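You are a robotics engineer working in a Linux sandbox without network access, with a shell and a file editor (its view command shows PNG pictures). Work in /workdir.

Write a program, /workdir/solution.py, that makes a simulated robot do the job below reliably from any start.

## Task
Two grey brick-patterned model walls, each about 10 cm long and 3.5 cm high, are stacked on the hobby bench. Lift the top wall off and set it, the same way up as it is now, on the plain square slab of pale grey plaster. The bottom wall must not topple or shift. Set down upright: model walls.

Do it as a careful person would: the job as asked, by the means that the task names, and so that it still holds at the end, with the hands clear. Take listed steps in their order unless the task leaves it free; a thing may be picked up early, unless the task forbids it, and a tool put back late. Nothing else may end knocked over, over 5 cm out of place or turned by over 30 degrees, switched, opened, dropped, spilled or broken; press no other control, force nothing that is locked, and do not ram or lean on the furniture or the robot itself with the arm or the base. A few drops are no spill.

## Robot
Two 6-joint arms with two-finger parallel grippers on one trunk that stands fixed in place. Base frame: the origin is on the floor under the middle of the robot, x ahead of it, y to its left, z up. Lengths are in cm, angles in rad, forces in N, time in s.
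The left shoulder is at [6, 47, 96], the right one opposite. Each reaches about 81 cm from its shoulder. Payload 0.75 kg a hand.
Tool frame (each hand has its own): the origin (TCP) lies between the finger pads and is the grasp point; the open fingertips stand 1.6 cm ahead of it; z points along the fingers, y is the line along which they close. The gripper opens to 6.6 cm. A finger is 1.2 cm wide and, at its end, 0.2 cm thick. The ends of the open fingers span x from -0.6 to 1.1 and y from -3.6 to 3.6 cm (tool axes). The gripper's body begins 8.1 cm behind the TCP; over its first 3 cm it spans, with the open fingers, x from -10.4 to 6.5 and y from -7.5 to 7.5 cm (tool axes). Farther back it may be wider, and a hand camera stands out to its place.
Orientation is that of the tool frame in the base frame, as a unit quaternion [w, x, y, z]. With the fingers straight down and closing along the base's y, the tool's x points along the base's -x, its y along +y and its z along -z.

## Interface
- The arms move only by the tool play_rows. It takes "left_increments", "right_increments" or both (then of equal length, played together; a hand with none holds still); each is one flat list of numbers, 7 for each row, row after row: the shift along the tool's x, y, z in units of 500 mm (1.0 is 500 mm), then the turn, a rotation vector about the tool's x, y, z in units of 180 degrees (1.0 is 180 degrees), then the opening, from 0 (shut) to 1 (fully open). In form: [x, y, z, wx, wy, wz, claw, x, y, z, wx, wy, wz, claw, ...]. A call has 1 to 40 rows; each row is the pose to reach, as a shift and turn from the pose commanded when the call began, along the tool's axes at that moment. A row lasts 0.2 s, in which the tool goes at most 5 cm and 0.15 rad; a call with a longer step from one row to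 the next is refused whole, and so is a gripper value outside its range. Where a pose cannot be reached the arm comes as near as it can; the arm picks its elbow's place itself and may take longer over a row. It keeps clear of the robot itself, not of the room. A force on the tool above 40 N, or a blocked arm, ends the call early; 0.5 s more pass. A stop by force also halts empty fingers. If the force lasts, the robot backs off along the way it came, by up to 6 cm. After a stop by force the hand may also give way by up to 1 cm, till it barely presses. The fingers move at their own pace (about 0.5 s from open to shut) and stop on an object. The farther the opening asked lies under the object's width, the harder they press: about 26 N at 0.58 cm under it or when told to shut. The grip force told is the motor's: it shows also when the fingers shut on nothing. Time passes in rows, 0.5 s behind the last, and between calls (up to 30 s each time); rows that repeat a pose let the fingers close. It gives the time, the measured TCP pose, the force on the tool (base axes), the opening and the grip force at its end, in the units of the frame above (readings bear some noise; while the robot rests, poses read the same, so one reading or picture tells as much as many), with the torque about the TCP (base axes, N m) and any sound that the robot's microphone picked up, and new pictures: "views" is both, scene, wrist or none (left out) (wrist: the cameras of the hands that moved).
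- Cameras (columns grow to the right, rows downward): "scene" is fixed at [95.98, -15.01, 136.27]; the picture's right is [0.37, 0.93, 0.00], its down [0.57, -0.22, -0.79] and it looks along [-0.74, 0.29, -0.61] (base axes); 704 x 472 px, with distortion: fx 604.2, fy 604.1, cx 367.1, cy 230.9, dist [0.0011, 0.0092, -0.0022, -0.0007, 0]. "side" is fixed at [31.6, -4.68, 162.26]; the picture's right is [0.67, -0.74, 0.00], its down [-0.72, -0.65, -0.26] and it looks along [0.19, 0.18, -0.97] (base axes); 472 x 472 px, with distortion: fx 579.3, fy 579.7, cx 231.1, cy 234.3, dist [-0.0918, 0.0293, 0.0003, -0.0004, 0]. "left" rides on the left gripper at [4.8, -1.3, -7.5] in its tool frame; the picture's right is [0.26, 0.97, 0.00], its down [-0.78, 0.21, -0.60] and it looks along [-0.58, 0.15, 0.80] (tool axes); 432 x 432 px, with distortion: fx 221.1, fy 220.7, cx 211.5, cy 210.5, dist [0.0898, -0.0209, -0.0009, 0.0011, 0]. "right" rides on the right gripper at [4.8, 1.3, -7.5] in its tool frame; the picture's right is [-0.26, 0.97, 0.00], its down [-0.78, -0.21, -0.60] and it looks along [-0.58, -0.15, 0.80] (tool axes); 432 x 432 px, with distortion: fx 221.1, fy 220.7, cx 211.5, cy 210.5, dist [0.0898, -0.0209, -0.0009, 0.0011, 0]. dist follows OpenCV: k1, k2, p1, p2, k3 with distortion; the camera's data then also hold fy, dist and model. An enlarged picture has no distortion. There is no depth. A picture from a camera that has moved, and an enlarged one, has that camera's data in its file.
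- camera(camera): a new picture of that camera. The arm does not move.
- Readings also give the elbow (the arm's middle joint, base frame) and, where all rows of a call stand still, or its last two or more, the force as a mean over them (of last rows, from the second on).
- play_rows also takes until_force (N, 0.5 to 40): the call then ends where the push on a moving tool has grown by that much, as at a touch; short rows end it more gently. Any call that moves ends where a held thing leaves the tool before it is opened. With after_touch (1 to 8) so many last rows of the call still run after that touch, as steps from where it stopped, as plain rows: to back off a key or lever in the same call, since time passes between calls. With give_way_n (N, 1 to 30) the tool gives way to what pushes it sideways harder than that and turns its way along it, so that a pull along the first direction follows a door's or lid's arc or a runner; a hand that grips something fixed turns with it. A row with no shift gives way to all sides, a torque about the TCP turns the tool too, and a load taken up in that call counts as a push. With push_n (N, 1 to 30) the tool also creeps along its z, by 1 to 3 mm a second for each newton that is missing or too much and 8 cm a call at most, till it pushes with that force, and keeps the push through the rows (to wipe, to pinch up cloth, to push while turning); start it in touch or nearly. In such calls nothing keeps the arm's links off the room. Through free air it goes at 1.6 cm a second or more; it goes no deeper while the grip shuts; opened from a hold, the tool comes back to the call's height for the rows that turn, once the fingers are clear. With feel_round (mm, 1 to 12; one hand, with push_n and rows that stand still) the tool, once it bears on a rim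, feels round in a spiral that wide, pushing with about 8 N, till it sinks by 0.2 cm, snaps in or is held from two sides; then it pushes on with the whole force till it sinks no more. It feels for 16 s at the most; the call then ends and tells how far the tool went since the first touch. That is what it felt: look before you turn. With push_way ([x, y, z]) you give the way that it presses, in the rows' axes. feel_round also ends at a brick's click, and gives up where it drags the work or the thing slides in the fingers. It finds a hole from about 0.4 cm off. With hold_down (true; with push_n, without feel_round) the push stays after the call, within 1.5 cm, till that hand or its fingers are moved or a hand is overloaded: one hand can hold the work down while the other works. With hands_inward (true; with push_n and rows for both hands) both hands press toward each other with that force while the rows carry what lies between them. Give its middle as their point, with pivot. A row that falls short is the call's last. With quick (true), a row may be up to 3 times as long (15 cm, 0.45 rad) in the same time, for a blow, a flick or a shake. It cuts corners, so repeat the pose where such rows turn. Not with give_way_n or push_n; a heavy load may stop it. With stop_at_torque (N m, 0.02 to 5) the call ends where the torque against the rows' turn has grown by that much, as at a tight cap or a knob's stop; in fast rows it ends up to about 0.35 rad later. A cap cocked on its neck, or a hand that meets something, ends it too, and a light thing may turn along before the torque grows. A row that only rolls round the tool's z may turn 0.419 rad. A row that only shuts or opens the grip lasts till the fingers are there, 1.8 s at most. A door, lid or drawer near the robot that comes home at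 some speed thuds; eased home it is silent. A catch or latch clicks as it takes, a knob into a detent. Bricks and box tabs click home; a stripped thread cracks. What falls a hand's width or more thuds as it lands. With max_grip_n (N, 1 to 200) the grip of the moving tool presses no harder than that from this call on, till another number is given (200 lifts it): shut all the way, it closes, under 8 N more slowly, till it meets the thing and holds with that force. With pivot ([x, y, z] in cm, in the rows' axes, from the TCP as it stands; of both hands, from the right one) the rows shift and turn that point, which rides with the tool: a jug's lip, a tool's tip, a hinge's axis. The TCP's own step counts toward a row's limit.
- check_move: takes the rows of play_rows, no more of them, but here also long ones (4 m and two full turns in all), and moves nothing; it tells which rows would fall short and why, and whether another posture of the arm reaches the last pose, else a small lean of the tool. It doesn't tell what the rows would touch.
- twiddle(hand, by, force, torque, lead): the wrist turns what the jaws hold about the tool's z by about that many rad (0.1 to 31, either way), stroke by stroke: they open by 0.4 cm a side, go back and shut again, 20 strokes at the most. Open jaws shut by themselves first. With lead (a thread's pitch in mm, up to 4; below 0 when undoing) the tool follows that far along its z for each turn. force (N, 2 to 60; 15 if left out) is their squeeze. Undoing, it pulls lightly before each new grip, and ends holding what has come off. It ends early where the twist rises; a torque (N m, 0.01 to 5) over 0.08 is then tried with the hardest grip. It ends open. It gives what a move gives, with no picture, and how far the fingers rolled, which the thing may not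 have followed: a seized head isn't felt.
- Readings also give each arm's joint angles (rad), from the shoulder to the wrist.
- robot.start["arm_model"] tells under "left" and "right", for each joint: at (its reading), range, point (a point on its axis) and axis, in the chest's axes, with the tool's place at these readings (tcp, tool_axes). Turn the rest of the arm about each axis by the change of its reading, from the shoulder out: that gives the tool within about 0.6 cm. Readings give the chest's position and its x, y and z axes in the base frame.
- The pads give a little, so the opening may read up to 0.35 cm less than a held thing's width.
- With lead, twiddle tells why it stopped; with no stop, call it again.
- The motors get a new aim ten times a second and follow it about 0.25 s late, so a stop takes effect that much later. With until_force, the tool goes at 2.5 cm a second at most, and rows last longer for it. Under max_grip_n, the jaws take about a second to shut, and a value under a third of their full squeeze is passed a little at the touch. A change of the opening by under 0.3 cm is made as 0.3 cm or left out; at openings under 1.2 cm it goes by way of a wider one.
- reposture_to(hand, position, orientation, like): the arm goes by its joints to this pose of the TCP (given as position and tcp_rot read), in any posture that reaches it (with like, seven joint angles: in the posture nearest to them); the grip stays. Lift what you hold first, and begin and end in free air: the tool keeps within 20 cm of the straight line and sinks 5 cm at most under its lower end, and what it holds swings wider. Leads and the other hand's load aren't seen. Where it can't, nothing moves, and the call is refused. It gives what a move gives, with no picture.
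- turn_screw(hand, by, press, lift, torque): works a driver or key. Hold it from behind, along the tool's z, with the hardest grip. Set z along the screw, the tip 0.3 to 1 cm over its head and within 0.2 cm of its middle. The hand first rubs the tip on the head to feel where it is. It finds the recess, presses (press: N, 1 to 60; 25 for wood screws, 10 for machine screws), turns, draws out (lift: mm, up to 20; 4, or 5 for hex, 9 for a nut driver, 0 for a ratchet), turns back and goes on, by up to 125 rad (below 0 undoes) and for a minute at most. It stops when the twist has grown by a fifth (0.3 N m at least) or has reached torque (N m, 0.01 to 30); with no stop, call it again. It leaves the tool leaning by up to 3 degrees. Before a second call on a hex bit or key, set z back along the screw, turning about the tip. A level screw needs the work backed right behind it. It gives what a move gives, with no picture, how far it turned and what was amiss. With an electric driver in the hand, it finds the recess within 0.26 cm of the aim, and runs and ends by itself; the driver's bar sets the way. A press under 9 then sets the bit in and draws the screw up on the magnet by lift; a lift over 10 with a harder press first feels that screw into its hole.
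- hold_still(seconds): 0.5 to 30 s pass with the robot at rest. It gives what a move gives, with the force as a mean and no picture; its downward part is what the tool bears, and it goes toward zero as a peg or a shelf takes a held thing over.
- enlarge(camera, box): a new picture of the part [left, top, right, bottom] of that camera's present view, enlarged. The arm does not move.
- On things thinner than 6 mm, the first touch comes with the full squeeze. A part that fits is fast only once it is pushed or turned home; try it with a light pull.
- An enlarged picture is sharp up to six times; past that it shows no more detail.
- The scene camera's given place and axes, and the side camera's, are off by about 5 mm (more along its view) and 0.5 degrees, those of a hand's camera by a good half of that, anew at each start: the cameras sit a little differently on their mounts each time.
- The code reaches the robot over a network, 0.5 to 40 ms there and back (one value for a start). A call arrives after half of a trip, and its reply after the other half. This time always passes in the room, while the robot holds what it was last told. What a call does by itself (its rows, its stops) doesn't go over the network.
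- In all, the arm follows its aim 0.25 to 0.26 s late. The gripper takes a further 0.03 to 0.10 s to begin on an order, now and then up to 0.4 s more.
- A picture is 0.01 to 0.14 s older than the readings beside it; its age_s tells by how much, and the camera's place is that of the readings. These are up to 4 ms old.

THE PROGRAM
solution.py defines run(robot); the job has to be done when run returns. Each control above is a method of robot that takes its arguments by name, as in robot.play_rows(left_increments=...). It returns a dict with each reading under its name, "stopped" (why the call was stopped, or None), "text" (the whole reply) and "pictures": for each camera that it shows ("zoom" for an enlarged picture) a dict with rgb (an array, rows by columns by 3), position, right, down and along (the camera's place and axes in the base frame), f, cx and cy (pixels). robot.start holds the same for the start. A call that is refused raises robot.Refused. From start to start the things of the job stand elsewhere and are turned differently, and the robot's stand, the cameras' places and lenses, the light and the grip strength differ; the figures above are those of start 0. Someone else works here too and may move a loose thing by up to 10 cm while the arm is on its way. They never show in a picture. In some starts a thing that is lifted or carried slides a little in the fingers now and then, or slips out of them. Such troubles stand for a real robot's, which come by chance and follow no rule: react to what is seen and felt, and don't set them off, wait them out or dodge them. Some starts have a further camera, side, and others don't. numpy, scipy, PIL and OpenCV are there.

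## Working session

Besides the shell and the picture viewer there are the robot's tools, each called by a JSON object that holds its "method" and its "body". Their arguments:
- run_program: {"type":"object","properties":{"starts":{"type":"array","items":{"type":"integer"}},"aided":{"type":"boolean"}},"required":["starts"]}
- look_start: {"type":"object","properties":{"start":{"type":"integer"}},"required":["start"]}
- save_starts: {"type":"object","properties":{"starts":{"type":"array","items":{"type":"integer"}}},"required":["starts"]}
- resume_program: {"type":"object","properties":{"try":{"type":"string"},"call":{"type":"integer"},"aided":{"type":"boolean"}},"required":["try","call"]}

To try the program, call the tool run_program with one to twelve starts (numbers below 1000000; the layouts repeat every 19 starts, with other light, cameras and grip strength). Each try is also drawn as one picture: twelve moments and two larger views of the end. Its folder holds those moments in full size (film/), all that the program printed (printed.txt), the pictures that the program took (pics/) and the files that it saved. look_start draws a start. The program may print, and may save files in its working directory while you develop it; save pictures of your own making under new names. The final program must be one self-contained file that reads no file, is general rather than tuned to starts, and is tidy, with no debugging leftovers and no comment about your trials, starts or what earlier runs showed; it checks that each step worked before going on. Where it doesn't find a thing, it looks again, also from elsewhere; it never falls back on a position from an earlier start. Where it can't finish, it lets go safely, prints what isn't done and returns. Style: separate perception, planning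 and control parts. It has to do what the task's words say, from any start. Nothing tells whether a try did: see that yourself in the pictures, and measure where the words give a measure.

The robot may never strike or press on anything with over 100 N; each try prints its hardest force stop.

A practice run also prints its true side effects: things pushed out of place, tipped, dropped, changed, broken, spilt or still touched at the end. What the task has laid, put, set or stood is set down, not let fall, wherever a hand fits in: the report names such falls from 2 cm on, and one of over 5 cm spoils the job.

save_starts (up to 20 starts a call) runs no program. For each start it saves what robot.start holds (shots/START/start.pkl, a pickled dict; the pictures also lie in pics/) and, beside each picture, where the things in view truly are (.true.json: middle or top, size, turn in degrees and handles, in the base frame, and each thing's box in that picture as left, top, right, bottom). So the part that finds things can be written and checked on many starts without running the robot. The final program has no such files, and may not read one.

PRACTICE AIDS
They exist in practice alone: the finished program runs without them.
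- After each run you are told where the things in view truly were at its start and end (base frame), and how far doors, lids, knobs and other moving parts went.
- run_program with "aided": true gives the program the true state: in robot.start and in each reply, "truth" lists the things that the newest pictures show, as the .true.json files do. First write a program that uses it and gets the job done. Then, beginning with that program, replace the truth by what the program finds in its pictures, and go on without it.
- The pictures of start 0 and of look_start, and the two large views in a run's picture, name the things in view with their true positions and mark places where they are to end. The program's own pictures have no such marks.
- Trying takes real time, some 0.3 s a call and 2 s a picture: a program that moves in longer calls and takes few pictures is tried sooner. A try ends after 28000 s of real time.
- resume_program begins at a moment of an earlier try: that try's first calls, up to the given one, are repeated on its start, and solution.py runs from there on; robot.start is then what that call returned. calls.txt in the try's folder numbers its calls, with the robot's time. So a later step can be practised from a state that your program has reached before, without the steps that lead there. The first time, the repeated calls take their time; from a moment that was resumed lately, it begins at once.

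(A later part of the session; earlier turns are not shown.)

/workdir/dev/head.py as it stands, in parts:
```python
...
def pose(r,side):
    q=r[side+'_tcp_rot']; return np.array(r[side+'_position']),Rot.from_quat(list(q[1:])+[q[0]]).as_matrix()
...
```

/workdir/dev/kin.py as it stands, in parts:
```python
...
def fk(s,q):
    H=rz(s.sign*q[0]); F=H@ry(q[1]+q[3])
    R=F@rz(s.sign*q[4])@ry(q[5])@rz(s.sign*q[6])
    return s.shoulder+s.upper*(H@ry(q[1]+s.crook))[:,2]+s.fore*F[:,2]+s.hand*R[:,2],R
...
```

{"method": "run_program", "body": {"starts": [0,1,3,6,7,9,10,15], "aided": true}}

```text
start 0: the program ran to its end; ended at 44 s after 55 calls; force stops 0; side effects: none; picture: runs/004_start0/film.png
truly, at the start (base frame, cm): model wall middle [54.7, 15.0, 85.4], turned -90.0 degrees; plaster model base middle [54.9, 0.8, 80.9], turned -88.0 degrees; model wall middle [54.7, 15.0, 81.8], turned -90.0 degrees
truly, at the end (base frame, cm): model wall middle [54.7, 15.0, 85.4], turned -90.0 degrees; plaster model base middle [54.9, 0.8, 80.9], turned -88.0 degrees; model wall middle [54.7, 15.0, 81.8], turned -90.0 degrees; die middle [77.5, 2.0, 80.8], turned -90.0 degrees; die middle [78.5, -3.0, 80.8], turned -70.0 degrees; die middle [77.5, -8.0, 80.8], turned -50.0 degrees; golem figure middle [80.0, 10.0, 82.6], turned -90.0 degrees; art brush middle [75.0, -18.5, 80.5], turned -82.0 degrees; robot figure middle [80.0, 16.5, 83.0], turned -90.0 degrees; print tray middle [80.0, 16.5, 80.6], turned -90.0 degrees; owl figure middle [80.0, 23.0, 82.9], turned -90.0 degrees; paint pot middle [91.0, 0.0, 82.5], turned -90.0 degrees; paint pot middle [91.8, -5.5, 82.5], turned -90.0 degrees; paint pot middle [91.0, -11.0, 82.5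], turned -90.0 degrees; paint pot middle [91.8, -16.5, 82.5], turned -90.0 degrees; rechargeable battery middle [77.4, 34.5, 83.0], turned -90.0 degrees
truly, parts that move: teal gamepad left thumb stick turns from 0 (shut) to 20 (open) degrees: -0 at the start, -0 to -0 on the way, -0 at the end

start 1: the program ran to its end; ended at 44 s after 55 calls; force stops 0; side effects: none; picture: runs/004_start1/film.png
truly, at the start (base frame, cm): model wall middle [51.9, 5.0, 85.4], turned -90.0 degrees; plaster model base middle [62.9, -4.4, 80.9], turned 16.0 degrees; model wall middle [51.9, 5.0, 81.8], turned -90.0 degrees; rechargeable battery middle [77.4, 24.5, 83.0], turned -90.0 degrees
truly, at the end (base frame, cm): model wall middle [51.9, 5.0, 85.4], turned -90.0 degrees; plaster model base middle [62.9, -4.4, 80.9], turned 16.0 degrees; model wall middle [51.9, 5.0, 81.8], turned -90.0 degrees; die middle [77.5, -8.0, 80.8], turned -90.0 degrees; golem figure middle [80.0, 0.0, 82.6], turned -90.0 degrees; die middle [78.5, -13.0, 80.8], turned -70.0 degrees; robot figure middle [80.0, 6.5, 83.0], turned -90.0 degrees; die middle [77.5, -18.0, 80.8], turned -50.0 degrees; print tray middle [80.0, 6.5, 80.6], turned -90.0 degrees; owl figure middle [80.0, 13.0, 82.9], turned -90.0 degrees; art brush middle [75.0, -28.5, 80.5], turned -82.0 degrees; paint pot middle [91.0, -10.0, 82.5], turned -90.0 degrees; paint pot middle [91.8, -15.5, 82.5], turned -90.0 degrees; rechargeable battery middle [77.4, 24.5, 83.0], turned -90.0 degrees; paint pot middle [91.0, -21.0, 82.5], turned -90.0 degrees; rechargeable battery middle [77.4, 28.5, 83.0], turned -90.0 degrees

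start 3: the program ran to its end; ended at 43 s after 55 calls; force stops 0; side effects: none; picture: runs/004_start3/film.png
truly, at the start (base frame, cm): model wall middle [58.0, 11.2, 85.4], turned -90.0 degrees; plaster model base middle [56.6, -2.8, 80.9], turned -87.0 degrees; model wall middle [58.0, 11.2, 81.8], turned -90.0 degrees
truly, at the end (base frame, cm): model wall middle [58.0, 11.2, 85.4], turned -90.0 degrees; plaster model base middle [56.6, -2.8, 80.9], turned -87.0 degrees; model wall middle [58.0, 11.2, 81.8], turned -90.0 degrees; die middle [77.5, -3.0, 80.8], turned -50.0 degrees; art brush middle [75.0, -13.5, 80.5], turned -82.0 degrees; die middle [78.5, 2.0, 80.8], turned -70.0 degrees; die middle [77.5, 7.0, 80.8], turned -90.0 degrees; golem figure middle [80.0, 15.0, 82.6], turned -90.0 degrees; computer drive middle [82.5, -25.0, 85.5], turned -90.0 degrees; robot figure middle [80.0, 21.5, 83.0], turned -90.0 degrees; print tray middle [80.0, 21.5, 80.6], turned -90.0 degrees; paint pot middle [91.0, -6.0, 82.5], turned -90.0 degrees; paint pot middle [91.8, -0.5, 82.5], turned -90.0 degrees; paint pot middle [91.0, 5.0, 82.5], turned -90.0 degrees; paint pot middle [91.8, -11.5, 82.5], turned -90.0 degrees; drive rack middle [87.0, -25.0, 81.5], turned -90.0 degrees
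truly, parts that move: teal gamepad right thumb stick turns from 0 (shut) to 20 (open) degrees: -0 at the start, -0 to -0 on the way, -0 at the end; orange gamepad left thumb stick turns from 0 (shut) to 20 (open) degrees: -0 at the start, -0 to -0 on the way, -0 at the end; orange gamepad right thumb stick turns from 0 (shut) to 20 (open) degrees: -0 at the start, -0 to -0 on the way, -0 at the end; orange gamepad right stick base turns from 0 (shut) to 20 (open) degrees: 0 at the start, 0 to 0 on the way, 0 at the end

start 6: the program ran to its end; ended at 43 s after 55 calls; force stops 0; side effects: none; picture: runs/004_start6/film.png
truly, at the start (base frame, cm): model wall middle [53.9, 15.0, 85.4], turned -90.0 degrees; plaster model base middle [55.9, -15.6, 80.9], turned 87.0 degrees; model wall middle [53.9, 15.0, 81.8], turned -90.0 degrees
truly, at the end (base frame, cm): model wall middle [53.9, 15.0, 85.4], turned -90.0 degrees; plaster model base middle [55.9, -15.6, 80.9], turned 87.0 degrees; model wall middle [53.9, 15.0, 81.8], turned -90.0 degrees; art brush middle [75.0, -18.5, 80.5], turned -82.0 degrees; die middle [77.5, -8.0, 80.8], turned -50.0 degrees; die middle [78.5, -3.0, 80.8], turned -70.0 degrees; die middle [77.5, 2.0, 80.8], turned -90.0 degrees; computer drive middle [82.5, -30.0, 85.5], turned -90.0 degrees; palette with green paint middle [76.5, -40.0, 80.4], turned -90.0 degrees; computer drive middle [87.0, -30.0, 85.5], turned -90.0 degrees; drive rack middle [87.0, -30.0, 81.5], turned -90.0 degrees; golem figure middle [80.0, 10.0, 82.6], turned -90.0 degrees; paint pot middle [91.0, -11.0, 82.5], turned -90.0 degrees; paint pot middle [91.8, -16.5, 82.5], turned -90.0 degrees; paint pot middle [91.8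, -5.5, 82.5], turned -90.0 degrees; computer drive middle [91.5, -30.0, 85.5], turned -90.0 degrees

start 7: the program ran to its end; ended at 43 s after 55 calls; force stops 0; side effects: none; picture: runs/004_start7/film.png
truly, at the start (base frame, cm): model wall middle [58.0, 5.0, 85.4], turned -90.0 degrees; plaster model base middle [63.1, -8.8, 80.9], turned -94.0 degrees; model wall middle [58.0, 5.0, 81.8], turned -90.0 degrees
truly, at the end (base frame, cm): model wall middle [58.0, 5.0, 85.4], turned -90.0 degrees; plaster model base middle [63.1, -8.8, 80.9], turned -94.0 degrees; model wall middle [58.0, 5.0, 81.8], turned -90.0 degrees; die middle [77.5, -8.0, 80.8], turned -50.0 degrees; die middle [78.5, -3.0, 80.8], turned -70.0 degrees; art brush middle [75.0, -18.5, 80.5], turned -82.0 degrees; die middle [77.5, 2.0, 80.8], turned -90.0 degrees; golem figure middle [80.0, 10.0, 82.6], turned -90.0 degrees; paint pot middle [91.0, -11.0, 82.5], turned -90.0 degrees; computer drive middle [82.5, -30.0, 85.5], turned -90.0 degrees; paint pot middle [91.8, -5.5, 82.5], turned -90.0 degrees; paint pot middle [91.0, 0.0, 82.5], turned -90.0 degrees; paint pot middle [91.8, -16.5, 82.5], turned -90.0 degrees; robot figure middle [80.0, 16.5, 83.0], turned -90.0 degrees; print tray middle [80.0, 16.5, 80.6], turned -90.0 degrees; computer drive middle [87.0, -30.0, 85.5], turned -90.0 degrees

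start 9: the program ran to its end; ended at 43 s after 55 calls; force stops 0; side effects: none; picture: runs/004_start9/film.png
truly, at the start (base frame, cm): model wall middle [63.0, 14.8, 85.4], turned -90.0 degrees; plaster model base middle [60.6, -15.4, 80.9], turned 33.0 degrees; model wall middle [63.0, 14.8, 81.8], turned -90.0 degrees
truly, at the end (base frame, cm): model wall middle [63.0, 14.8, 85.4], turned -90.0 degrees; plaster model base middle [60.6, -15.4, 80.9], turned 33.0 degrees; model wall middle [63.0, 14.8, 81.8], turned -90.0 degrees; art brush middle [80.0, -23.5, 80.5], turned -82.0 degrees; die middle [82.5, -13.0, 80.8], turned -50.0 degrees; die middle [83.5, -8.0, 80.8], turned -70.0 degrees; die middle [82.5, -3.0, 80.8], turned -90.0 degrees; golem figure middle [85.0, 5.0, 82.6], turned -90.0 degrees; computer drive middle [87.5, -35.0, 85.5], turned -90.0 degrees; paint pot middle [96.0, -16.0, 82.5], turned -90.0 degrees; palette with green paint middle [81.5, -45.0, 80.4], turned -90.0 degrees; computer drive middle [92.0, -35.0, 85.5], turned -90.0 degrees; paint pot middle [96.8, -21.5, 82.5], turned -90.0 degrees; paint pot middle [96.8, -10.5, 82.5], turned -90.0 degrees; drive rack middle [92.0, -35.0, 81.5], turned -90.0 degrees; robot figure middle [85.0, 11.5, 83.0], turned -90.0 degrees
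truly, parts that move: battery tester slider slides from 0 (shut) to 30 (open) mm: 0 at the start, 0 to 0 on the way, 0 at the end

start 10: the program ran to its end; ended at 42 s after 55 calls; force stops 0; side effects: none; picture: runs/004_start10/film.png
truly, at the start (base frame, cm): model wall middle [58.0, 12.7, 85.4], turned -90.0 degrees; plaster model base middle [58.1, -12.4, 80.9], turned -3.0 degrees; model wall middle [58.0, 12.7, 81.8], turned -90.0 degrees; art brush middle [75.0, -8.5, 80.5], turned -82.0 degrees; palette with green paint middle [76.5, -30.0, 80.4], turned -90.0 degrees; die middle [77.5, 12.0, 80.8], turned -90.0 degrees
truly, at the end (base frame, cm): model wall middle [58.0, 12.7, 85.4], turned -90.0 degrees; plaster model base middle [58.1, -12.4, 80.9], turned -3.0 degrees; model wall middle [58.0, 12.7, 81.8], turned -90.0 degrees; art brush middle [75.0, -8.5, 80.5], turned -82.0 degrees; die middle [77.5, 2.0, 80.8], turned -50.0 degrees; computer drive middle [82.5, -20.0, 85.5], turned -90.0 degrees; palette with green paint middle [76.5, -30.0, 80.4], turned -90.0 degrees; die middle [78.5, 7.0, 80.8], turned -70.0 degrees; computer drive middle [87.0, -20.0, 85.5], turned -90.0 degrees; drive rack middle [87.0, -20.0, 81.5], turned -90.0 degrees; die middle [77.5, 12.0, 80.8], turned -90.0 degrees; computer drive middle [91.5, -20.0, 85.5], turned -90.0 degrees; paint pot middle [91.8, -6.5, 82.5], turned -90.0 degrees; paint pot middle [91.0, -1.0, 82.5], turned -90.0 degrees; teal gamepad left thumb stick middle [71.8, -47.1, 83.7], turned to -0.0 degrees (shut 0.0, open 20.0); paint pot middle [91.8, 4.5, 82.5], turned -90.0 degrees
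truly, parts that move: teal gamepad left thumb stick turns from 0 (shut) to 20 (open) degrees: -0 at the start, -0 to -0 on the way, -0 at the end; teal gamepad right thumb stick turns from 0 (shut) to 20 (open) degrees: -0 at the start, -0 to -0 on the way, -0 at the end; teal gamepad battery button slides from 0 (shut) to 2 (open) mm: -0 at the start, -0 to -0 on the way, -0 at the end; orange gamepad left thumb stick turns from 0 (shut) to 20 (open) degrees: -0 at the start, -0 to -0 on the way, -0 at the end; orange gamepad left stick base turns from 0 (shut) to 20 (open) degrees: 0 at the start, 0 to 0 on the way, 0 at the end

start 15: the program ran to its end; ended at 45 s after 55 calls; force stops 0; side effects: none; picture: runs/004_start15/film.png
truly, at the start (base frame, cm): model wall middle [58.0, 12.8, 85.4], turned -90.0 degrees; plaster model base middle [55.4, 0.0, 80.9], turned 177.0 degrees; model wall middle [58.0, 12.8, 81.8], turned -90.0 degrees
truly, at the end (base frame, cm): model wall middle [58.0, 12.8, 85.4], turned -90.0 degrees; plaster model base middle [55.4, 0.0, 80.9], turned 177.0 degrees; model wall middle [58.0, 12.8, 81.8], turned -90.0 degrees; art brush middle [75.0, -8.5, 80.5], turned -82.0 degrees; die middle [77.5, 2.0, 80.8], turned -50.0 degrees; die middle [78.5, 7.0, 80.8], turned -70.0 degrees; die middle [77.5, 12.0, 80.8], turned -90.0 degrees; golem figure middle [80.0, 20.0, 82.6], turned -90.0 degrees; computer drive middle [82.5, -20.0, 85.5], turned -90.0 degrees; paint pot middle [91.0, -1.0, 82.5], turned -90.0 degrees; robot figure middle [80.0, 26.5, 83.0], turned -90.0 degrees; paint pot middle [91.8, 4.5, 82.5], turned -90.0 degrees; print tray middle [80.0, 26.5, 80.6], turned -90.0 degrees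; palette with green paint middle [76.5, -30.0, 80.4], turned -90.0 degrees; paint pot middle [91.8, -6.5, 82.5], turned -90.0 degrees; computer drive middle [87.0, -20.0, 85.5], turned -90.0 degrees
truly, parts that move: teal gamepad left thumb stick turns from 0 (shut) to 20 (open) degrees: -0 at the start, -0 to -0 on the way, -0 at the end; orange gamepad left thumb stick turns from 0 (shut) to 20 (open) degrees: -0 at the start, -0 to -0 on the way, -0 at the end; orange gamepad right thumb stick turns from 0 (shut) to 20 (open) degrees: -0 at the start, -0 to -0 on the way, -0 at the end; orange gamepad right stick base turns from 0 (shut) to 20 (open) degrees: 0 at the start, 0 to 0 on the way, 0 at the end; orange gamepad battery button slides from 0 (shut) to 2 (open) mm: -0 at the start, -0 to -0 on the way, -0 at the end; orange gamepad left stick base turns from 0 (shut) to 20 (open) degrees: 0 at the start, 0 to 0 on the way, 0 at the end
```

{"method": "save_starts", "body": {"starts": [20,21,22,23,24,25,26,27,28,29,30,31,32,33,34,35,36,37,38,39]}}

```text
shots/20: start.pkl, pics/000_scene.true.json, pics/000_right.true.json, pics/000_left.true.json, pics/000_side.true.json
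shots/21: start.pkl, pics/000_scene.true.json, pics/000_right.true.json, pics/000_left.true.json, pics/000_side.true.json
shots/22: start.pkl, pics/000_scene.true.json, pics/000_right.true.json, pics/000_left.true.json, pics/000_side.true.json
shots/23: start.pkl, pics/000_scene.true.json, pics/000_right.true.json, pics/000_left.true.json, pics/000_side.true.json
shots/24: start.pkl, pics/000_scene.true.json, pics/000_right.true.json, pics/000_left.true.json, pics/000_side.true.json
shots/25: start.pkl, pics/000_scene.true.json, pics/000_right.true.json, pics/000_left.true.json, pics/000_side.true.json
shots/26: start.pkl, pics/000_scene.true.json, pics/000_right.true.json, pics/000_left.true.json, pics/000_side.true.json
shots/27: start.pkl, pics/000_scene.true.json, pics/000_right.true.json, pics/000_left.true.json, pics/000_side.true.json
shots/28: start.pkl, pics/000_scene.true.json, pics/000_right.true.json, pics/000_left.true.json, pics/000_side.true.json
shots/29: start.pkl, pics/000_scene.true.json, pics/000_right.true.json, pics/000_left.true.json, pics/000_side.true.json
shots/30: start.pkl, pics/000_scene.true.json, pics/000_right.true.json, pics/000_left.true.json, pics/000_side.true.json
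shots/31: start.pkl, pics/000_scene.true.json, pics/000_right.true.json, pics/000_left.true.json, pics/000_side.true.json
shots/32: start.pkl, pics/000_scene.true.json, pics/000_right.true.json, pics/000_left.true.json, pics/000_side.true.json
shots/33: start.pkl, pics/000_scene.true.json, pics/000_right.true.json, pics/000_left.true.json, pics/000_side.true.json
shots/34: start.pkl, pics/000_scene.true.json, pics/000_right.true.json, pics/000_left.true.json, pics/000_side.true.json
shots/35: start.pkl, pics/000_scene.true.json, pics/000_right.true.json, pics/000_left.true.json, pics/000_side.true.json
shots/36: start.pkl, pics/000_scene.true.json, pics/000_right.true.json, pics/000_left.true.json, pics/000_side.true.json
shots/37: start.pkl, pics/000_scene.true.json, pics/000_right.true.json, pics/000_left.true.json, pics/000_side.true.json
shots/38: start.pkl, pics/000_scene.true.json, pics/000_right.true.json, pics/000_left.true.json, pics/000_side.true.json
shots/39: start.pkl, pics/000_scene.true.json, pics/000_right.true.json, pics/000_left.true.json, pics/000_side.true.json
```

{"method": "save_starts", "body": {"starts": [40,41,42,43,44,45,46,47,48,49,50,51,52,53,54,55,56,57,58,59]}}

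```text
shots/40: start.pkl, pics/000_scene.true.json, pics/000_right.true.json, pics/000_left.true.json, pics/000_side.true.json
shots/41: start.pkl, pics/000_scene.true.json, pics/000_right.true.json, pics/000_left.true.json, pics/000_side.true.json
shots/42: start.pkl, pics/000_scene.true.json, pics/000_right.true.json, pics/000_left.true.json, pics/000_side.true.json
shots/43: start.pkl, pics/000_scene.true.json, pics/000_right.true.json, pics/000_left.true.json, pics/000_side.true.json
shots/44: start.pkl, pics/000_scene.true.json, pics/000_right.true.json, pics/000_left.true.json, pics/000_side.true.json
shots/45: start.pkl, pics/000_scene.true.json, pics/000_right.true.json, pics/000_left.true.json, pics/000_side.true.json
shots/46: start.pkl, pics/000_scene.true.json, pics/000_right.true.json, pics/000_left.true.json, pics/000_side.true.json
shots/47: start.pkl, pics/000_scene.true.json, pics/000_right.true.json, pics/000_left.true.json, pics/000_side.true.json
shots/48: start.pkl, pics/000_scene.true.json, pics/000_right.true.json, pics/000_left.true.json, pics/000_side.true.json
shots/49: start.pkl, pics/000_scene.true.json, pics/000_right.true.json, pics/000_left.true.json, pics/000_side.true.json
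shots/50: start.pkl, pics/000_scene.true.json, pics/000_right.true.json, pics/000_left.true.json, pics/000_side.true.json
shots/51: start.pkl, pics/000_scene.true.json, pics/000_right.true.json, pics/000_left.true.json, pics/000_side.true.json
shots/52: start.pkl, pics/000_scene.true.json, pics/000_right.true.json, pics/000_left.true.json, pics/000_side.true.json
shots/53: start.pkl, pics/000_scene.true.json, pics/000_right.true.json, pics/000_left.true.json, pics/000_side.true.json
shots/54: start.pkl, pics/000_scene.true.json, pics/000_right.true.json, pics/000_left.true.json, pics/000_side.true.json
shots/55: start.pkl, pics/000_scene.true.json, pics/000_right.true.json, pics/000_left.true.json, pics/000_side.true.json
shots/56: start.pkl, pics/000_scene.true.json, pics/000_right.true.json, pics/000_left.true.json, pics/000_side.true.json
shots/57: start.pkl, pics/000_scene.true.json, pics/000_right.true.json, pics/000_left.true.json, pics/000_side.true.json
shots/58: start.pkl, pics/000_scene.true.json, pics/000_right.true.json, pics/000_left.true.json, pics/000_side.true.json
shots/59: start.pkl, pics/000_scene.true.json, pics/000_right.true.json, pics/000_left.true.json, pics/000_side.true.json
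```

```bash
cd /workdir; ls runs dev; python3 -c "
import pickle,numpy as np,cv2
rows=[]
for st in (0,7,9):
    L=pickle.load(open(f'runs/004_start{st}/log.pkl','rb'))
    sel=[L[i] for i in (2,8,9,12,13,15)]
    rows.append(np.hstack([cv2.resize(o['r']['pictures'][o['side']]['rgb'][...,::-1],(324,324),interpolation=cv2.INTER_AREA) for o in sel]))
cv2.imwrite('v.png',np.vstack(rows)); print([o['tag'] for o in L]); print(L[0]['r'].keys())
"
```

```text
dev:
explore1.py
explore2.py
explore3.py
fing0.py
head.py
kin.py
plot2.py
reach.py

runs:
002_start3
003_start3
003_start5
004_start0
004_start1
004_start10
004_start15
004_start3
004_start6
004_start7
004_start9
['claw', 'claw', 'claw', 'claw', 'claw', 'claw', 'claw', 'claw', 'look', 'pre', 'pre', 'pre', 'pre', 'slab', 'slab', 'slab']
dict_keys(['stopped', 'text', 'taken', 'truth', 'pictures'])
```

View /workdir/v.png

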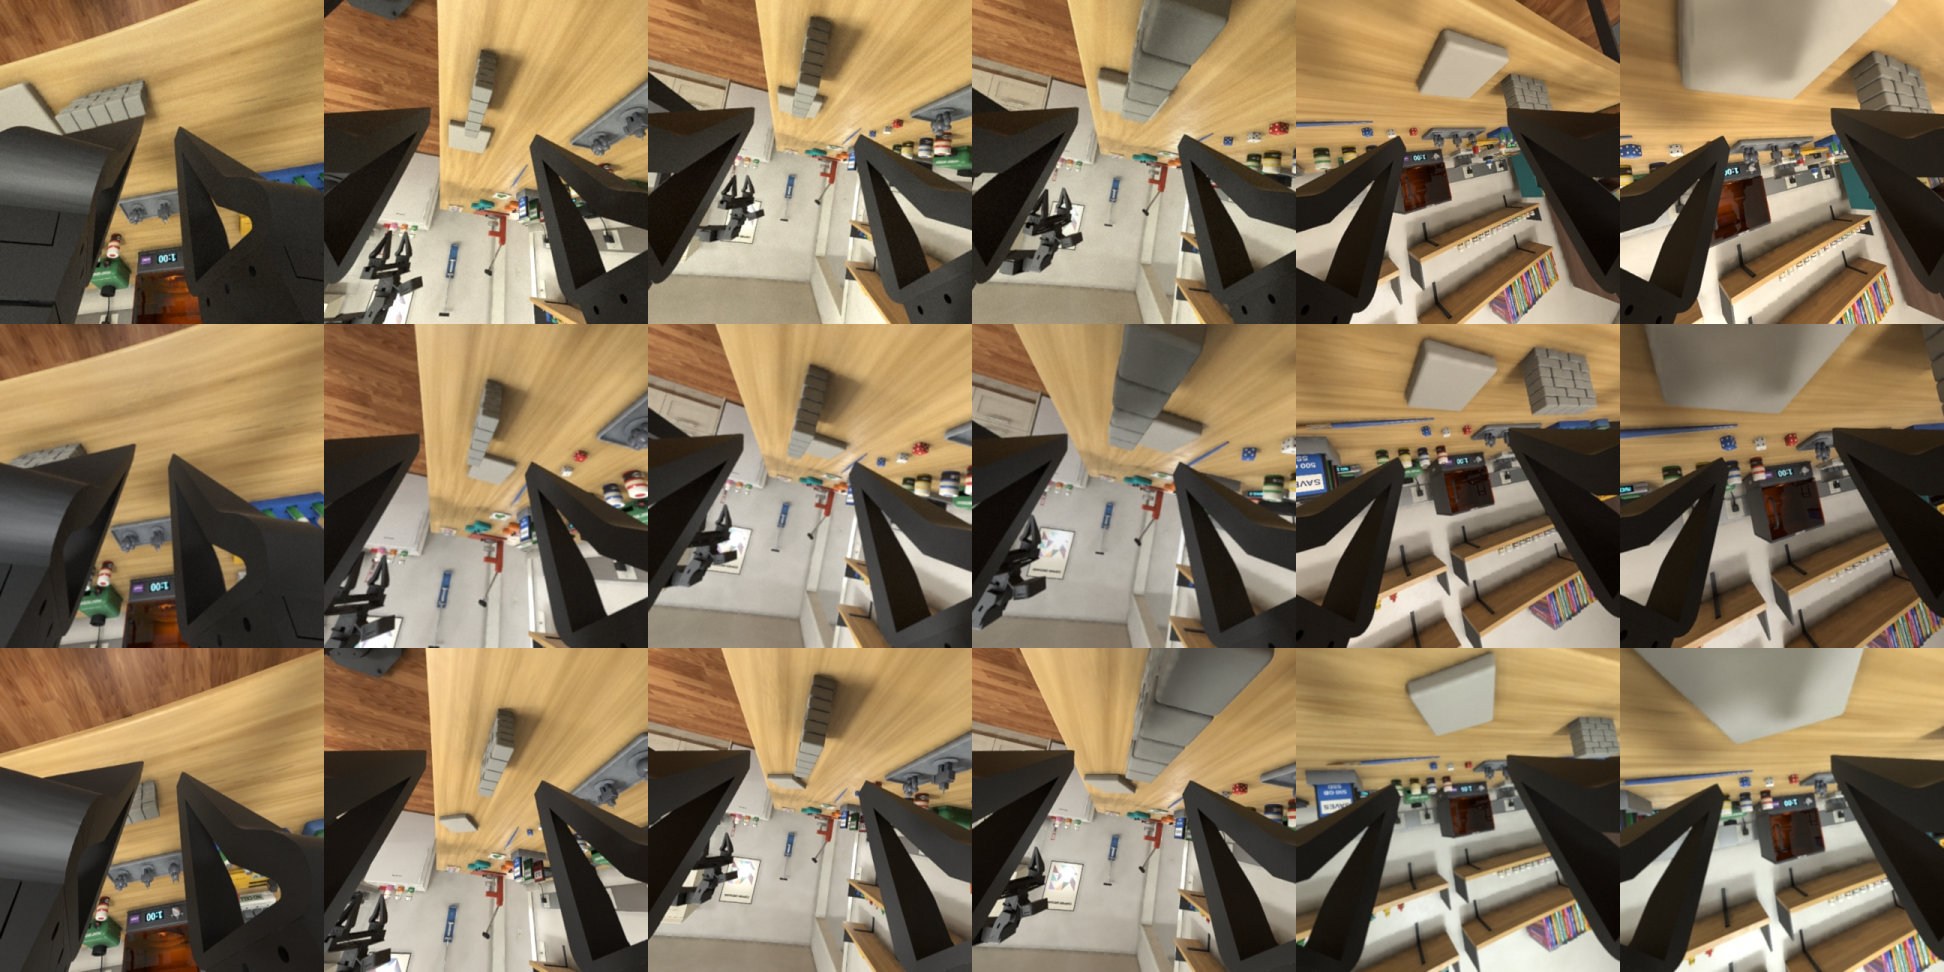

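```bash
cd /workdir
python3 -c "
import pickle,numpy as np,cv2
from scipy.spatial.transform import Rotation as Rot
q=[0.253,0.661,-0.661,0.249];R=Rot.from_quat(q[1:]+q[:1]).as_matrix();print(R.T@(np.array([59.18,16.69,99.45])-[57.91,15.44,90.68]))
for side in('left','right'):
  A=[]
  for i in range(60):
    s=pickle.load(open(f'shots/{i}/start.pkl','rb'));p=s['pictures'][side]
    q=s[side+'_tcp_rot'];R=Rot.from_quat(q[1:]+q[:1]).as_matrix()
    A.append(np.r_[R.T@(p['position']-s[side+'_position']),R.T@p['right'],R.T@p['down'],R.T@p['along']])
  print(np.mean(A,0).round(3),np.std(A,0).round(3))
L=pickle.load(open('runs/004_start10/log.pkl','rb'))
ims=[cv2.resize(L[i]['r']['pictures']['left']['rgb'][110:270,90:330,::-1],None,fx=3,fy=3,interpolation=cv2.INTER_CUBIC) for i in (0,1,2,3)]
ims=[(255*(im/255.)**0.6).astype(np.uint8) for im in ims]
cv2.imwrite('v.png',np.vstack([np.hstack(ims[:2]),np.hstack(ims[2:])]))
"
```

```text
[ 4.88862156 -1.22108668 -7.39585199]
[ 4.829 -1.294 -7.469  0.256  0.967 -0.    -0.776  0.205 -0.597 -0.577
  0.153  0.802] [0.096 0.097 0.017 0.001 0.    0.001 0.001 0.001 0.001 0.001 0.001 0.001]
[ 4.813  1.281 -7.583 -0.256  0.967  0.    -0.776 -0.205 -0.597 -0.577
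 -0.153  0.803] [0.053 0.05  0.024 0.001 0.    0.001 0.001 0.001 0.001 0.001 0.001 0.001]
```

View /workdir/v.png

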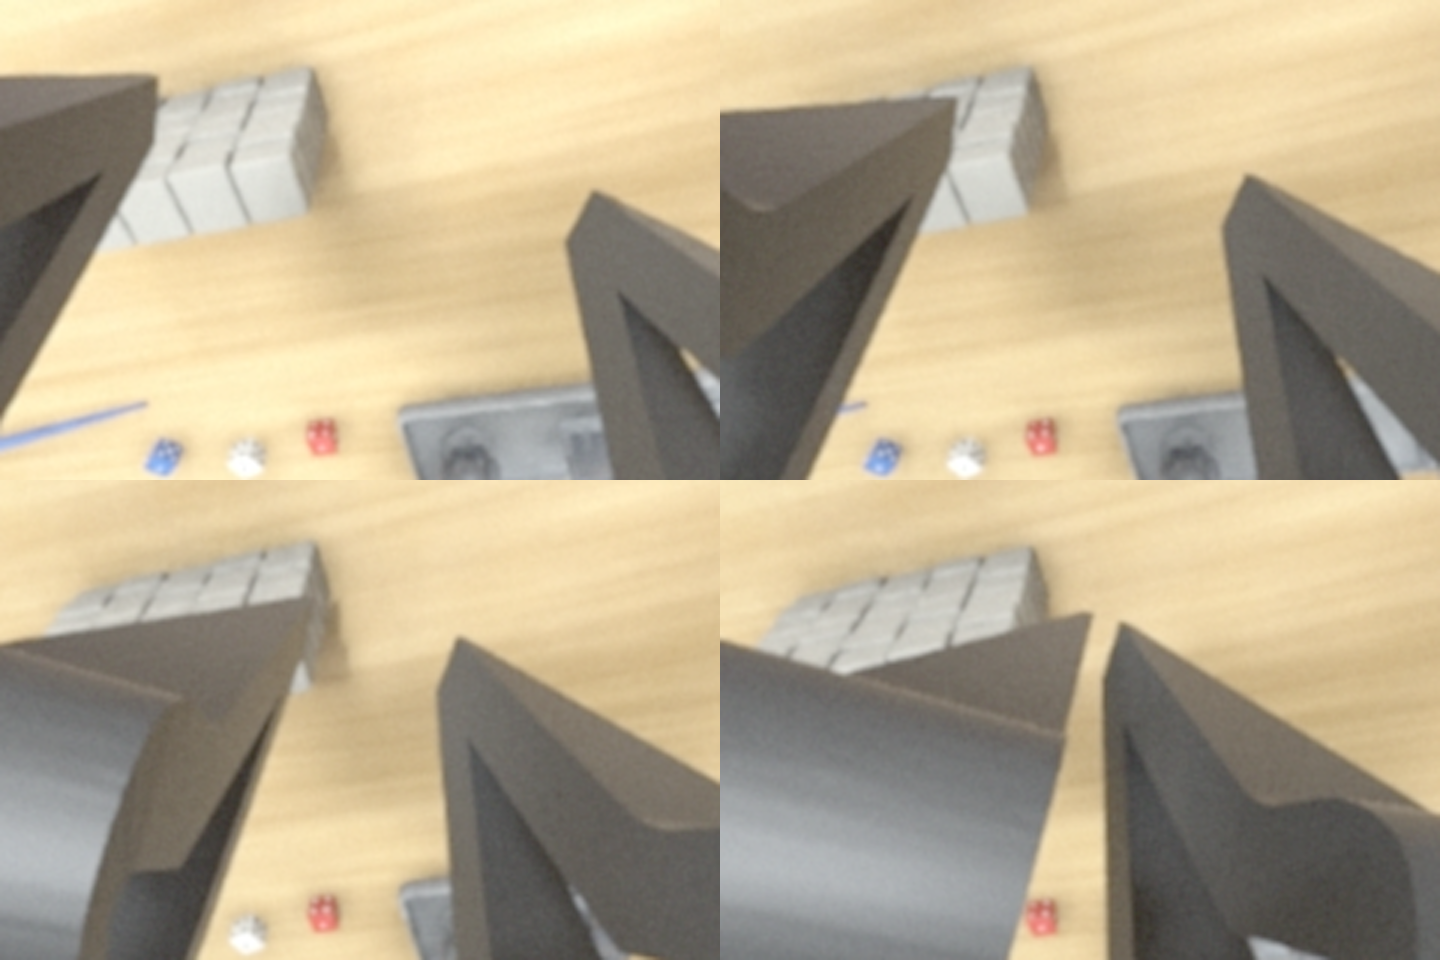

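```bash
cd /workdir; mkdir -p src; cat > src/a_geometry.py <<'E'
"""Lift the top model wall off the stack and stand it on the plaster slab.

The fixed cameras find the things, a hand camera measures them against the
fingers, and the wall is carried level, close over the bench.  Where no one
arm reaches both places, one arm stands the wall on a clear spot of the bench
and the other takes it from there.  Lengths are in cm, angles in rad.
"""
from dataclasses import dataclass, replace
from itertools import product

import cv2
import numpy as np
from scipy.spatial.transform import Rotation

BENCH_Z = 80.0
WALL_SIZE = np.array([10.0, 2.2, 3.6])
SLAB_SIZE = np.array([9.0, 9.0, 1.8])
BRICK_LENGTH, BRICK_HEIGHT = 2.0, 1.2
FULL_OPENING = 6.6
UP = np.array([0.0, 0.0, 1.0])


# ================================================================== geometry

def turn(vector):
    """Rotation matrix (or a stack of them) of a rotation vector."""
    return Rotation.from_rotvec(vector).as_matrix()


def turn_of(matrix):
    return Rotation.from_matrix(matrix).as_rotvec()


def about_y(angle):
    c, s = np.cos(angle), np.sin(angle)
    return np.array([[c, 0.0, s], [0.0, 1.0, 0.0], [-s, 0.0, c]])


def about_z(angle):
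    c, s = np.cos(angle), np.sin(angle)
    return np.array([[c, -s, 0.0], [s, c, 0.0], [0.0, 0.0, 1.0]])


def unit(vectors):
    return vectors / np.maximum(np.linalg.norm(vectors, axis=-1, keepdims=True), 1e-9)


def wrap(angle, period=2 * np.pi):
    return (angle + period / 2) % period - period / 2


@dataclass(frozen=True, eq=False)
class Pose:
    """A frame: its origin, and its axes as the columns of a matrix."""
    origin: np.ndarray
    axes: np.ndarray

    @staticmethod
    def level(origin, heading):
        return Pose(np.array(origin, float), about_z(heading))

    def __matmul__(self, other):
        return Pose(self.place(other.origin), self.axes @ other.axes)

    def inverse(self):
        return Pose(-self.origin @ self.axes, self.axes.T)

    def place(self, points):
        return points @ self.axes.T + self.origin

    def local(self, points):
        return (points - self.origin) @ self.axes

    def shifted(self, shift):
        return Pose(self.origin + shift, self.axes)

    def toward(self, other, share):
        return Pose(self.origin + share * (other.origin - self.origin),
                    turn(share * turn_of(other.axes @ self.axes.T)) @ self.axes)

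    def apart(self, other):
        """Distance and angle to another pose."""
        return (np.linalg.norm(other.origin - self.origin),
                np.linalg.norm(turn_of(other.axes @ self.axes.T)))

    @property
    def heading(self):
        return np.arctan2(self.axes[1, 0], self.axes[0, 0])

    @property
    def lean(self):
        return np.arccos(np.clip(self.axes[2, 2], -1.0, 1.0))


STILL = Pose(np.zeros(3), np.eye(3))


@dataclass(frozen=True, eq=False)
class Block:
    """A box with rounded edges: a wall, the stack of both, or the slab."""
    pose: Pose
    size: np.ndarray
    rounding: float
    bricks: bool

    @staticmethod
    def wall(x=0.0, y=0.0, heading=0.0, foot=BENCH_Z, storeys=1):
        size = WALL_SIZE * [1, 1, storeys]
        return Block(Pose.level([x, y, foot + size[2] / 2], heading), size, 0.15, True)

    @staticmethod
    def slab(x=0.0, y=0.0, heading=0.0):
        return Block(Pose.level([x, y, BENCH_Z + SLAB_SIZE[2] / 2], heading), SLAB_SIZE, 0.3, False)

    def moved(self, motion):
        return replace(self, pose=motion @ self.pose)

    def corners(self):
        return self.pose.place(np.array(list(product((-0.5, 0.5), repeat=3))) * self.size)

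    def distance(self, points):
        """How far points lie outside the block."""
        beyond = np.abs(self.pose.local(points)) - self.size / 2
        return np.linalg.norm(np.maximum(beyond, 0.0), axis=-1)

    def in_line(self, eye, points, margin=0.0):
        """Whether the lines of sight from the eye through the points meet the block."""
        start = self.pose.local(eye)
        rays = self.pose.local(points) - start
        rays = np.where(np.abs(rays) < 1e-9, 1e-9, rays)
        half = self.size / 2 + margin
        a, b = (-half - start) / rays, (half - start) / rays
        enter, leave = np.minimum(a, b).max(-1), np.maximum(a, b).min(-1)
        return (enter < leave) & (leave > 0)

    def outline(self, eye, spacing):
        """Points on the edges with their tangents, outward normals and a mask of
        those that form the silhouette.  The eye may be a stack of shape (n, 1, 3)."""
        core = self.size / 2 - self.rounding
        points, tangents, first, second = [], [], [], []
        for k, s1, s2 in product(range(3), (-1, 1), (-1, 1)):
            along, n1, n2 = np.roll(np.eye(3), -k, axis=0) * [[1], [s1], [s2]]
            count = max(2, int(round(self.size[k] / spacing)))
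            for share in (np.arange(count) + 0.5) / count * 2 - 1:
                points.append((along * share + n1 + n2) * core)
                tangents.append(along), first.append(n1), second.append(n2)
        points, tangents, first, second = map(np.array, (points, tangents, first, second))
        sight = self.pose.local(eye) - points
        a, b = (sight * first).sum(-1, keepdims=True), (sight * second).sum(-1, keepdims=True)
        normals = unit(np.abs(b) * first + np.abs(a) * second)
        back = self.pose.axes.T
        return (self.pose.place(points + self.rounding * normals), tangents @ back,
                normals @ back, (a * b < 0)[..., 0])

    def joints(self, eye, spacing):
        """Points and tangents of the mortar joints that face the eye."""
        half = self.size / 2
        face = half - self.rounding / 3
        x, y, z = np.eye(3)
        lines = [(x * at + z * face[2], y, z, BRICK_LENGTH)
                 for at in np.arange(BRICK_LENGTH - half[0], half[0] - 0.1, BRICK_LENGTH)]
        for at, side in product(np.arange(BRICK_HEIGHT - half[2], half[2] - 0.1, BRICK_HEIGHT), (-1, 1)):
            lines.append((z * at + x * side * face[0], y, x * side, BRICK_HEIGHT))
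            lines.append((z * at + y * side * face[1], x, y * side, BRICK_HEIGHT))
        points, tangents, gaps = [], [], []
        for middle, along, outward, pitch in lines if self.bricks else []:
            facing = unit(self.pose.local(eye) - middle) @ outward
            if facing > 0.15:
                span = half @ along - 0.35
                for at in np.linspace(-span, span, min(8, int(2 * span / spacing) + 1)):
                    points.append(middle + at * along), tangents.append(along), gaps.append(pitch * facing)
        points, tangents = np.reshape(points, (-1, 3)), np.reshape(tangents, (-1, 3))
        return self.pose.place(points), tangents @ self.pose.axes.T, np.array(gaps)


E
cat > src/b_view.py <<'E'
# ================================================================ perception

class View:
    """A picture with its camera, and the colour measures that the fits use."""

    def __init__(self, picture, camera=None):
        axes = np.column_stack([picture["right"], picture["down"], picture["along"]])
        self.camera = camera or Pose(np.array(picture["position"], float), axes)
        self.focal = np.array([picture["f"], picture.get("fy", picture["f"])], float)
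        self.centre = np.array([picture["cx"], picture["cy"]], float)
        self.dist = np.array(picture.get("dist", np.zeros(5)), float)
        self.rgb = cv2.GaussianBlur(np.asarray(picture["rgb"], np.float32), (0, 0), 0.6)
        self.bright = self.rgb.mean(2)
        self.warm = np.log((self.rgb[..., 0] + 10) / (self.rgb[..., 2] + 10))
        self.open = np.ones(self.bright.shape, np.uint8)

    @property
    def eye(self):
        return self.camera.origin

    def project(self, points):
        """Pixels of points; far outside the picture for what the lens can't see."""
        local = self.camera.local(points)
        x, y = np.moveaxis(local[..., :2] / np.maximum(local[..., 2:], 0.05), -1, 0)
        k1, k2, p1, p2, k3 = self.dist
        r2 = x * x + y * y
        bent = np.minimum(r2, 2.0)
        radial = 1 + bent * (k1 + bent * (k2 + bent * k3))
        flat = np.stack([x * radial + 2 * p1 * x * y + p2 * (r2 + 2 * x * x),
                         y * radial + 2 * p2 * x * y + p1 * (r2 + 2 * y * y)], -1)
        return np.clip(flat * self.focal + self.centre, -5000, 5000)

    def pixel_size(self, points):
        return np.maximum(self.camera.local(points)[..., 2:], 0.5) / self.focal[0]

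    @staticmethod
    def read(image, pixels):
        """Values of an image at pixels, 0 outside it."""
        count = int(np.prod(pixels.shape[:-1]))
        grid = np.zeros((count // 1024 + 1, 1024, 2), np.float32)
        grid.reshape(-1, 2)[:count] = pixels.reshape(-1, 2)
        values = cv2.remap(image, grid, None, cv2.INTER_LINEAR)
        return values.reshape(-1, *image.shape[2:])[:count].reshape(pixels.shape[:-1] + image.shape[2:])

    def sees(self, pixels):
        inside = ((pixels > 1) & (pixels < np.array(self.open.shape[::-1]) - 2)).all(-1)
        return inside & (self.read(self.open, pixels) > 0)

    def hide(self, points, margin=3):
        """Leave out the part of the picture that the hull of these points covers."""
        hull = cv2.convexHull(np.round(self.project(points)).astype(np.int32))
        cv2.fillConvexPoly(self.open, hull, 0)
        cv2.polylines(self.open, [hull], True, 0, 2 * margin)

    def wood(self):
        """Warmth and brightness of the bare bench in this picture."""
        grid = np.mgrid[52:74:0.7, -50:50:0.7, BENCH_Z:BENCH_Z + 1].reshape(3, -1).T
        pixels = self.project(grid)
        pixels = pixels[self.sees(pixels)]
        warm, bright = self.read(self.warm, pixels), self.read(self.bright, pixels)
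        timber = (warm > 0.35) & (bright > 60)
        if timber.sum() < 20:
            return 0.65, 160.0
        return np.median(warm[timber]), np.median(bright[timber])

    def greyness(self):
        """1 where a pixel has the colour of plaster, 0 on wood and on the black robot."""
        warm, bright = self.wood()
        shade = self.bright / bright
        limit = np.interp(shade, [0.6, 1.25], [0.62, 0.42])
        pale = np.clip((limit - self.warm / warm) / 0.2 + 0.5, 0, 1)
        return (pale * np.clip((shade - 0.2) / 0.12, 0, 1)).astype(np.float32)

    def find_edges(self, points, tangents, normals, reach, kind):
        """Look along each normal, up to `reach` pixels, for an edge of the given kind.
        Returns its offset in pixels and how clear it is (0 to 1)."""
        size = self.pixel_size(points)
        steps = np.arange(-np.ceil(np.max(reach)) - 2, np.ceil(np.max(reach)) + 2.1, 0.5)
        across = points[:, None] + (normals * size)[:, None] * steps[:, None]
        pixels = self.project(across[:, None] + (tangents * size)[:, None, None] * np.array([-1.2, 0, 1.2])[:, None, None])
        colour = self.read(self.rgb, pixels).mean(1)
        seen = self.sees(pixels).all(1)
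        bright, chroma = colour.mean(-1), colour[..., 0] - colour[..., 2]
        level = (bright * seen).sum(1, keepdims=True) / np.maximum(seen.sum(1, keepdims=True), 1) + 15
        rise = (bright[:, 5:-1] - bright[:, 1:-5]) / level
        if kind == "joint":
            answer = 2 * (np.minimum(bright[:, 6:], bright[:, :-6]) - bright[:, 3:-3]) / level
        elif kind == "finger":
            answer = rise
        else:
            answer = np.hypot(np.maximum(chroma[:, 5:-1] - chroma[:, 1:-5], 0) / level * 1.5, 0.4 * rise)
        steps, valid = steps[3:-3], seen[:, 6:] & seen[:, :-6]
        near = np.exp(-0.5 * (steps / np.reshape(reach, (-1, 1))) ** 2) * (np.abs(steps) <= np.reshape(reach, (-1, 1)))
        best = np.clip(np.argmax(answer * near * valid, 1), 1, len(steps) - 2)
        rows = np.arange(len(points))
        before, peak, after = (answer[rows, best + k] for k in (-1, 0, 1))
        shift = np.clip(0.5 * (after - before) / np.maximum(2 * peak - before - after, 1e-6), -1, 1)
        usable = valid[rows, best - 1] & valid[rows, best + 1] & valid[:, len(steps) // 2]
        return steps[best] + 0.5 * shift, np.clip((peak - 0.02) / 0.2, 0, 1) * usable


def small_motion(vector, pivot):
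    """The motion that shifts by vector[:3] and turns by vector[3:] about a pivot."""
    axes = turn(vector[3:])
    return Pose(pivot + vector[:3] - axes @ pivot, axes)


def align(view, marks, pivot, spread, start=None, reaches=(6, 4, 3, 2.5, 2, 2)):
    """Find the small motion that lays a model's edges on those in the picture.

    marks(motion, reach) gives the model's points, normals, offsets and weights;
    spread is the covariance of the motion.  Returns the motion's vector and the
    share of the points that found their edge.
    """
    vector = np.zeros(6) if start is None else np.array(start, float)
    stiffness = np.linalg.inv(spread)
    agreed = 0.0
    for reach in reaches:
        points, normals, offsets, weights = marks(small_motion(vector, pivot), reach)
        if len(points) < 8:
            return vector, 0.0
        rows = np.hstack([normals, np.cross(points - pivot - vector[:3], normals)]) / view.pixel_size(points)
        step = np.zeros(6)
        for scale in (0.6 * reach, 0.4 * reach, max(0.25 * reach, 0.7), max(0.2 * reach, 0.7)):
            misses = offsets - rows @ step
            trust = 0.3 * weights / (1 + (misses / scale) ** 2)
            step = np.linalg.solve(rows.T @ (rows * trust[:, None]) + stiffness,
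                                   rows.T @ (trust * offsets) - stiffness @ vector)
        vector = vector + step
        agreed = np.mean((np.abs(offsets - rows @ step) < 1.5) & (weights > 0.1))
    return vector, agreed


E
cat > dev/fingfit.py <<'E'
import pickle,sys,glob
exec(open('src/a_geometry.py').read()+open('src/b_view.py').read())
from scipy.optimize import least_squares
def nominal(side):
    s=1 if side=='right' else -1
    A=np.column_stack([[-s*0.256,0.967,0],[-0.776,-s*0.205,-0.597],[-0.577,-s*0.153,0.802]]);u,_,v=np.linalg.svd(A)
    return Pose(np.array([4.8,s*1.3,-7.5]),u@v)
data=[]
for i in range(60):
    s=pickle.load(open(f'shots/{i}/start.pkl','rb'))
    for side in('left','right'): data.append(((i,side),View(s['pictures'][side],nominal(side)),6.6))
for f in glob.glob('runs/004_start*/log.pkl'):
    i=int(f.split('start')[1].split('/')[0]);L=pickle.load(open(f,'rb'))
    for k in range(8):
        if k%4<3: data.append(((i,L[k]['side']),View(L[k]['r']['pictures'][L[k]['side']],nominal(L[k]['side'])),6.6*(1,.66,.33)[k%4]))
v=data[0][1]
def back(px,y):
    d=cv2.undistortPoints(np.array([[px]],float),np.array([[v.focal[0],0,v.centre[0]],[0,v.focal[1],v.centre[1]],[0,0,1]]),v.dist)[0,0]
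    d=v.camera.axes@np.r_[d,1]; return v.eye+d*(y-v.eye[1])/d[1]
print([back(p,3.3).round(2) for p in[(288.3,173.7),(279,191),(294.3,270)]],[back(p,-3.3).round(2) for p in[(142.3,136),(141,157.7),(90,248)]])
F=np.array([[1.9,1.1,-1.5],[0.55,0.1,1.6],[0.55,0,1.6],[-0.55,0,1.6],[-0.55,0,1.6],[-1.4,0,-2.0]])
def pts(F,w,n=(12,4,12)):
    P=[];T=[];N=[]
    for sg in(-1,1):
        G=(F+[0,w/2,0])*[1,sg,1]; mid=G[[0,2,5]].mean(0)
        for k in range(3):
            a,b=G[2*k],G[2*k+1]
            for t in (np.arange(n[k])+1)/(n[k]+1): P.append(a+t*(b-a));T.append(unit(b-a));N.append(a+t*(b-a)-mid)
    return map(np.array,(P,T,N))
off={k:np.zeros(6) for k,_,_ in data}
spread=np.diag([.3]*3+[.005]*3)**2
for it in range(7):
    obs=[]
    for key,vw,w in data:
        P0,T0,N0=pts(F,w)
        def marks(m,reach):
            P=m.place(P0);T=T0@m.axes.T;N=unit(np.cross(T,P-vw.eye));N*=np.sign((N*N0).sum(1))[:,None]
            o,c=vw.find_edges(P,T,N,reach,'finger');return P,N,o,c
        if w==6.6: off[key],ag=align(vw,marks,vw.eye,spread,None,(16,12,8,5,3,2,2))
        m=small_motion(off[key],vw.eye);P,N,o,c=marks(m,5 if it<3 else 2.5)
        obs.append((key,vw,w,m.inverse().place(P+N*o[:,None]*vw.pixel_size(P)),m.inverse().place(vw.eye),c,vw.pixel_size(P)[:,0]))
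    mean={s:np.mean([o for k,o in off.items() if k[1]==s],0) for s in('left','right')}
    def mk(x):
        G=F.copy();G[0,:2]=x[:2];G[1,:2]=x[2:4];G[2,[0,2]]=x[4:6];G[3,[0,2]]=x[6:8];G[4,0]=x[8];G[5,0]=x[9];G[[2,3,4],1]=x[10];G[5,1]=x[11];return G
    def res(x):
        G=mk(x);R=[];cache={w:list(pts(G,w)) for w in set(o[2] for o in obs)}
        for key,vw,w,Q,eye,c,sz in obs:
            P,T,_=cache[w];sh=mean[key[1]][:3];N=unit(np.cross(T,Q-eye));R.append(((Q+sh-P)*N).sum(1)/sz*c*(1 if w==6.6 else 2))
        return np.concatenate(R)
    x0=np.r_[F[0,:2],F[1,:2],F[2,[0,2]],F[3,[0,2]],F[4,0],F[5,0],F[2,1],F[5,1]]
    r=least_squares(lambda x:np.r_[res(x),(x-x0)*10],x0,loss='cauchy',f_scale=1.0);F=mk(r.x)
    print(it,np.median(np.abs(res(r.x))).round(3),{s:m.round(3) for s,m in mean.items()})
print(F.round(2));print(np.std(list(off.values()),0).round(4))
E
time python3 dev/fingfit.py
```

```text
[array([1.1, 3.3, 1.7]), array([0.15, 3.3 , 1.7 ]), array([-0.83,  3.3 , -2.24])] [array([ 1.05, -3.3 ,  1.9 ]), array([ 0.05, -3.3 ,  1.94]), array([-0.28, -3.3 , -3.26])]
0 0.868 {'left': array([ 0.307, -0.091, -0.582,  0.   , -0.   , -0.   ]), 'right': array([ 0.398,  0.072, -0.593, -0.   , -0.   ,  0.001])}
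1 0.394 {'left': array([-0.023, -0.038,  0.022,  0.   , -0.   , -0.   ]), 'right': array([ 0.051,  0.005,  0.008, -0.   ,  0.   , -0.   ])}
2 0.021 {'left': array([-0.172, -0.02 , -0.074,  0.   , -0.   ,  0.   ]), 'right': array([-0.076, -0.006, -0.039, -0.   , -0.   ,  0.   ])}
3 0.0 {'left': array([-0.02 , -0.005,  0.007,  0.   , -0.   ,  0.   ]), 'right': array([ 0.052,  0.108, -0.001, -0.   ,  0.   , -0.   ])}
4 0.0 {'left': array([-0.008, -0.01 ,  0.005,  0.   , -0.   ,  0.   ]), 'right': array([ 0.065,  0.086, -0.01 , -0.   ,  0.   , -0.   ])}
5 0.0 {'left': array([ 0.002, -0.016,  0.   ,  0.   ,  0.   ,  0.   ]), 'right': array([ 0.054,  0.072, -0.011, -0.   ,  0.   , -0.   ])}
6 0.0 {'left': array([ 0.001, -0.009, -0.001,  0.   ,  0.   , -0.   ]), 'right': array([ 0.058,  0.082, -0.007, -0.   ,  0.   , -0.   ])}
[[  2.22 -13.77  -1.5 ]
 [  1.07 -27.65   1.6 ]
 [  0.52   0.27   2.52]
 [ -0.57   0.27   2.47]
 [ -0.42   0.27   1.6 ]
 [ -1.91   0.47  -2.  ]]
[1.120e-01 2.794e-01 5.920e-02 7.000e-04 2.000e-04 6.000e-04]
real	0m20.161s
user	0m27.824s
sys	0m0.962s
```

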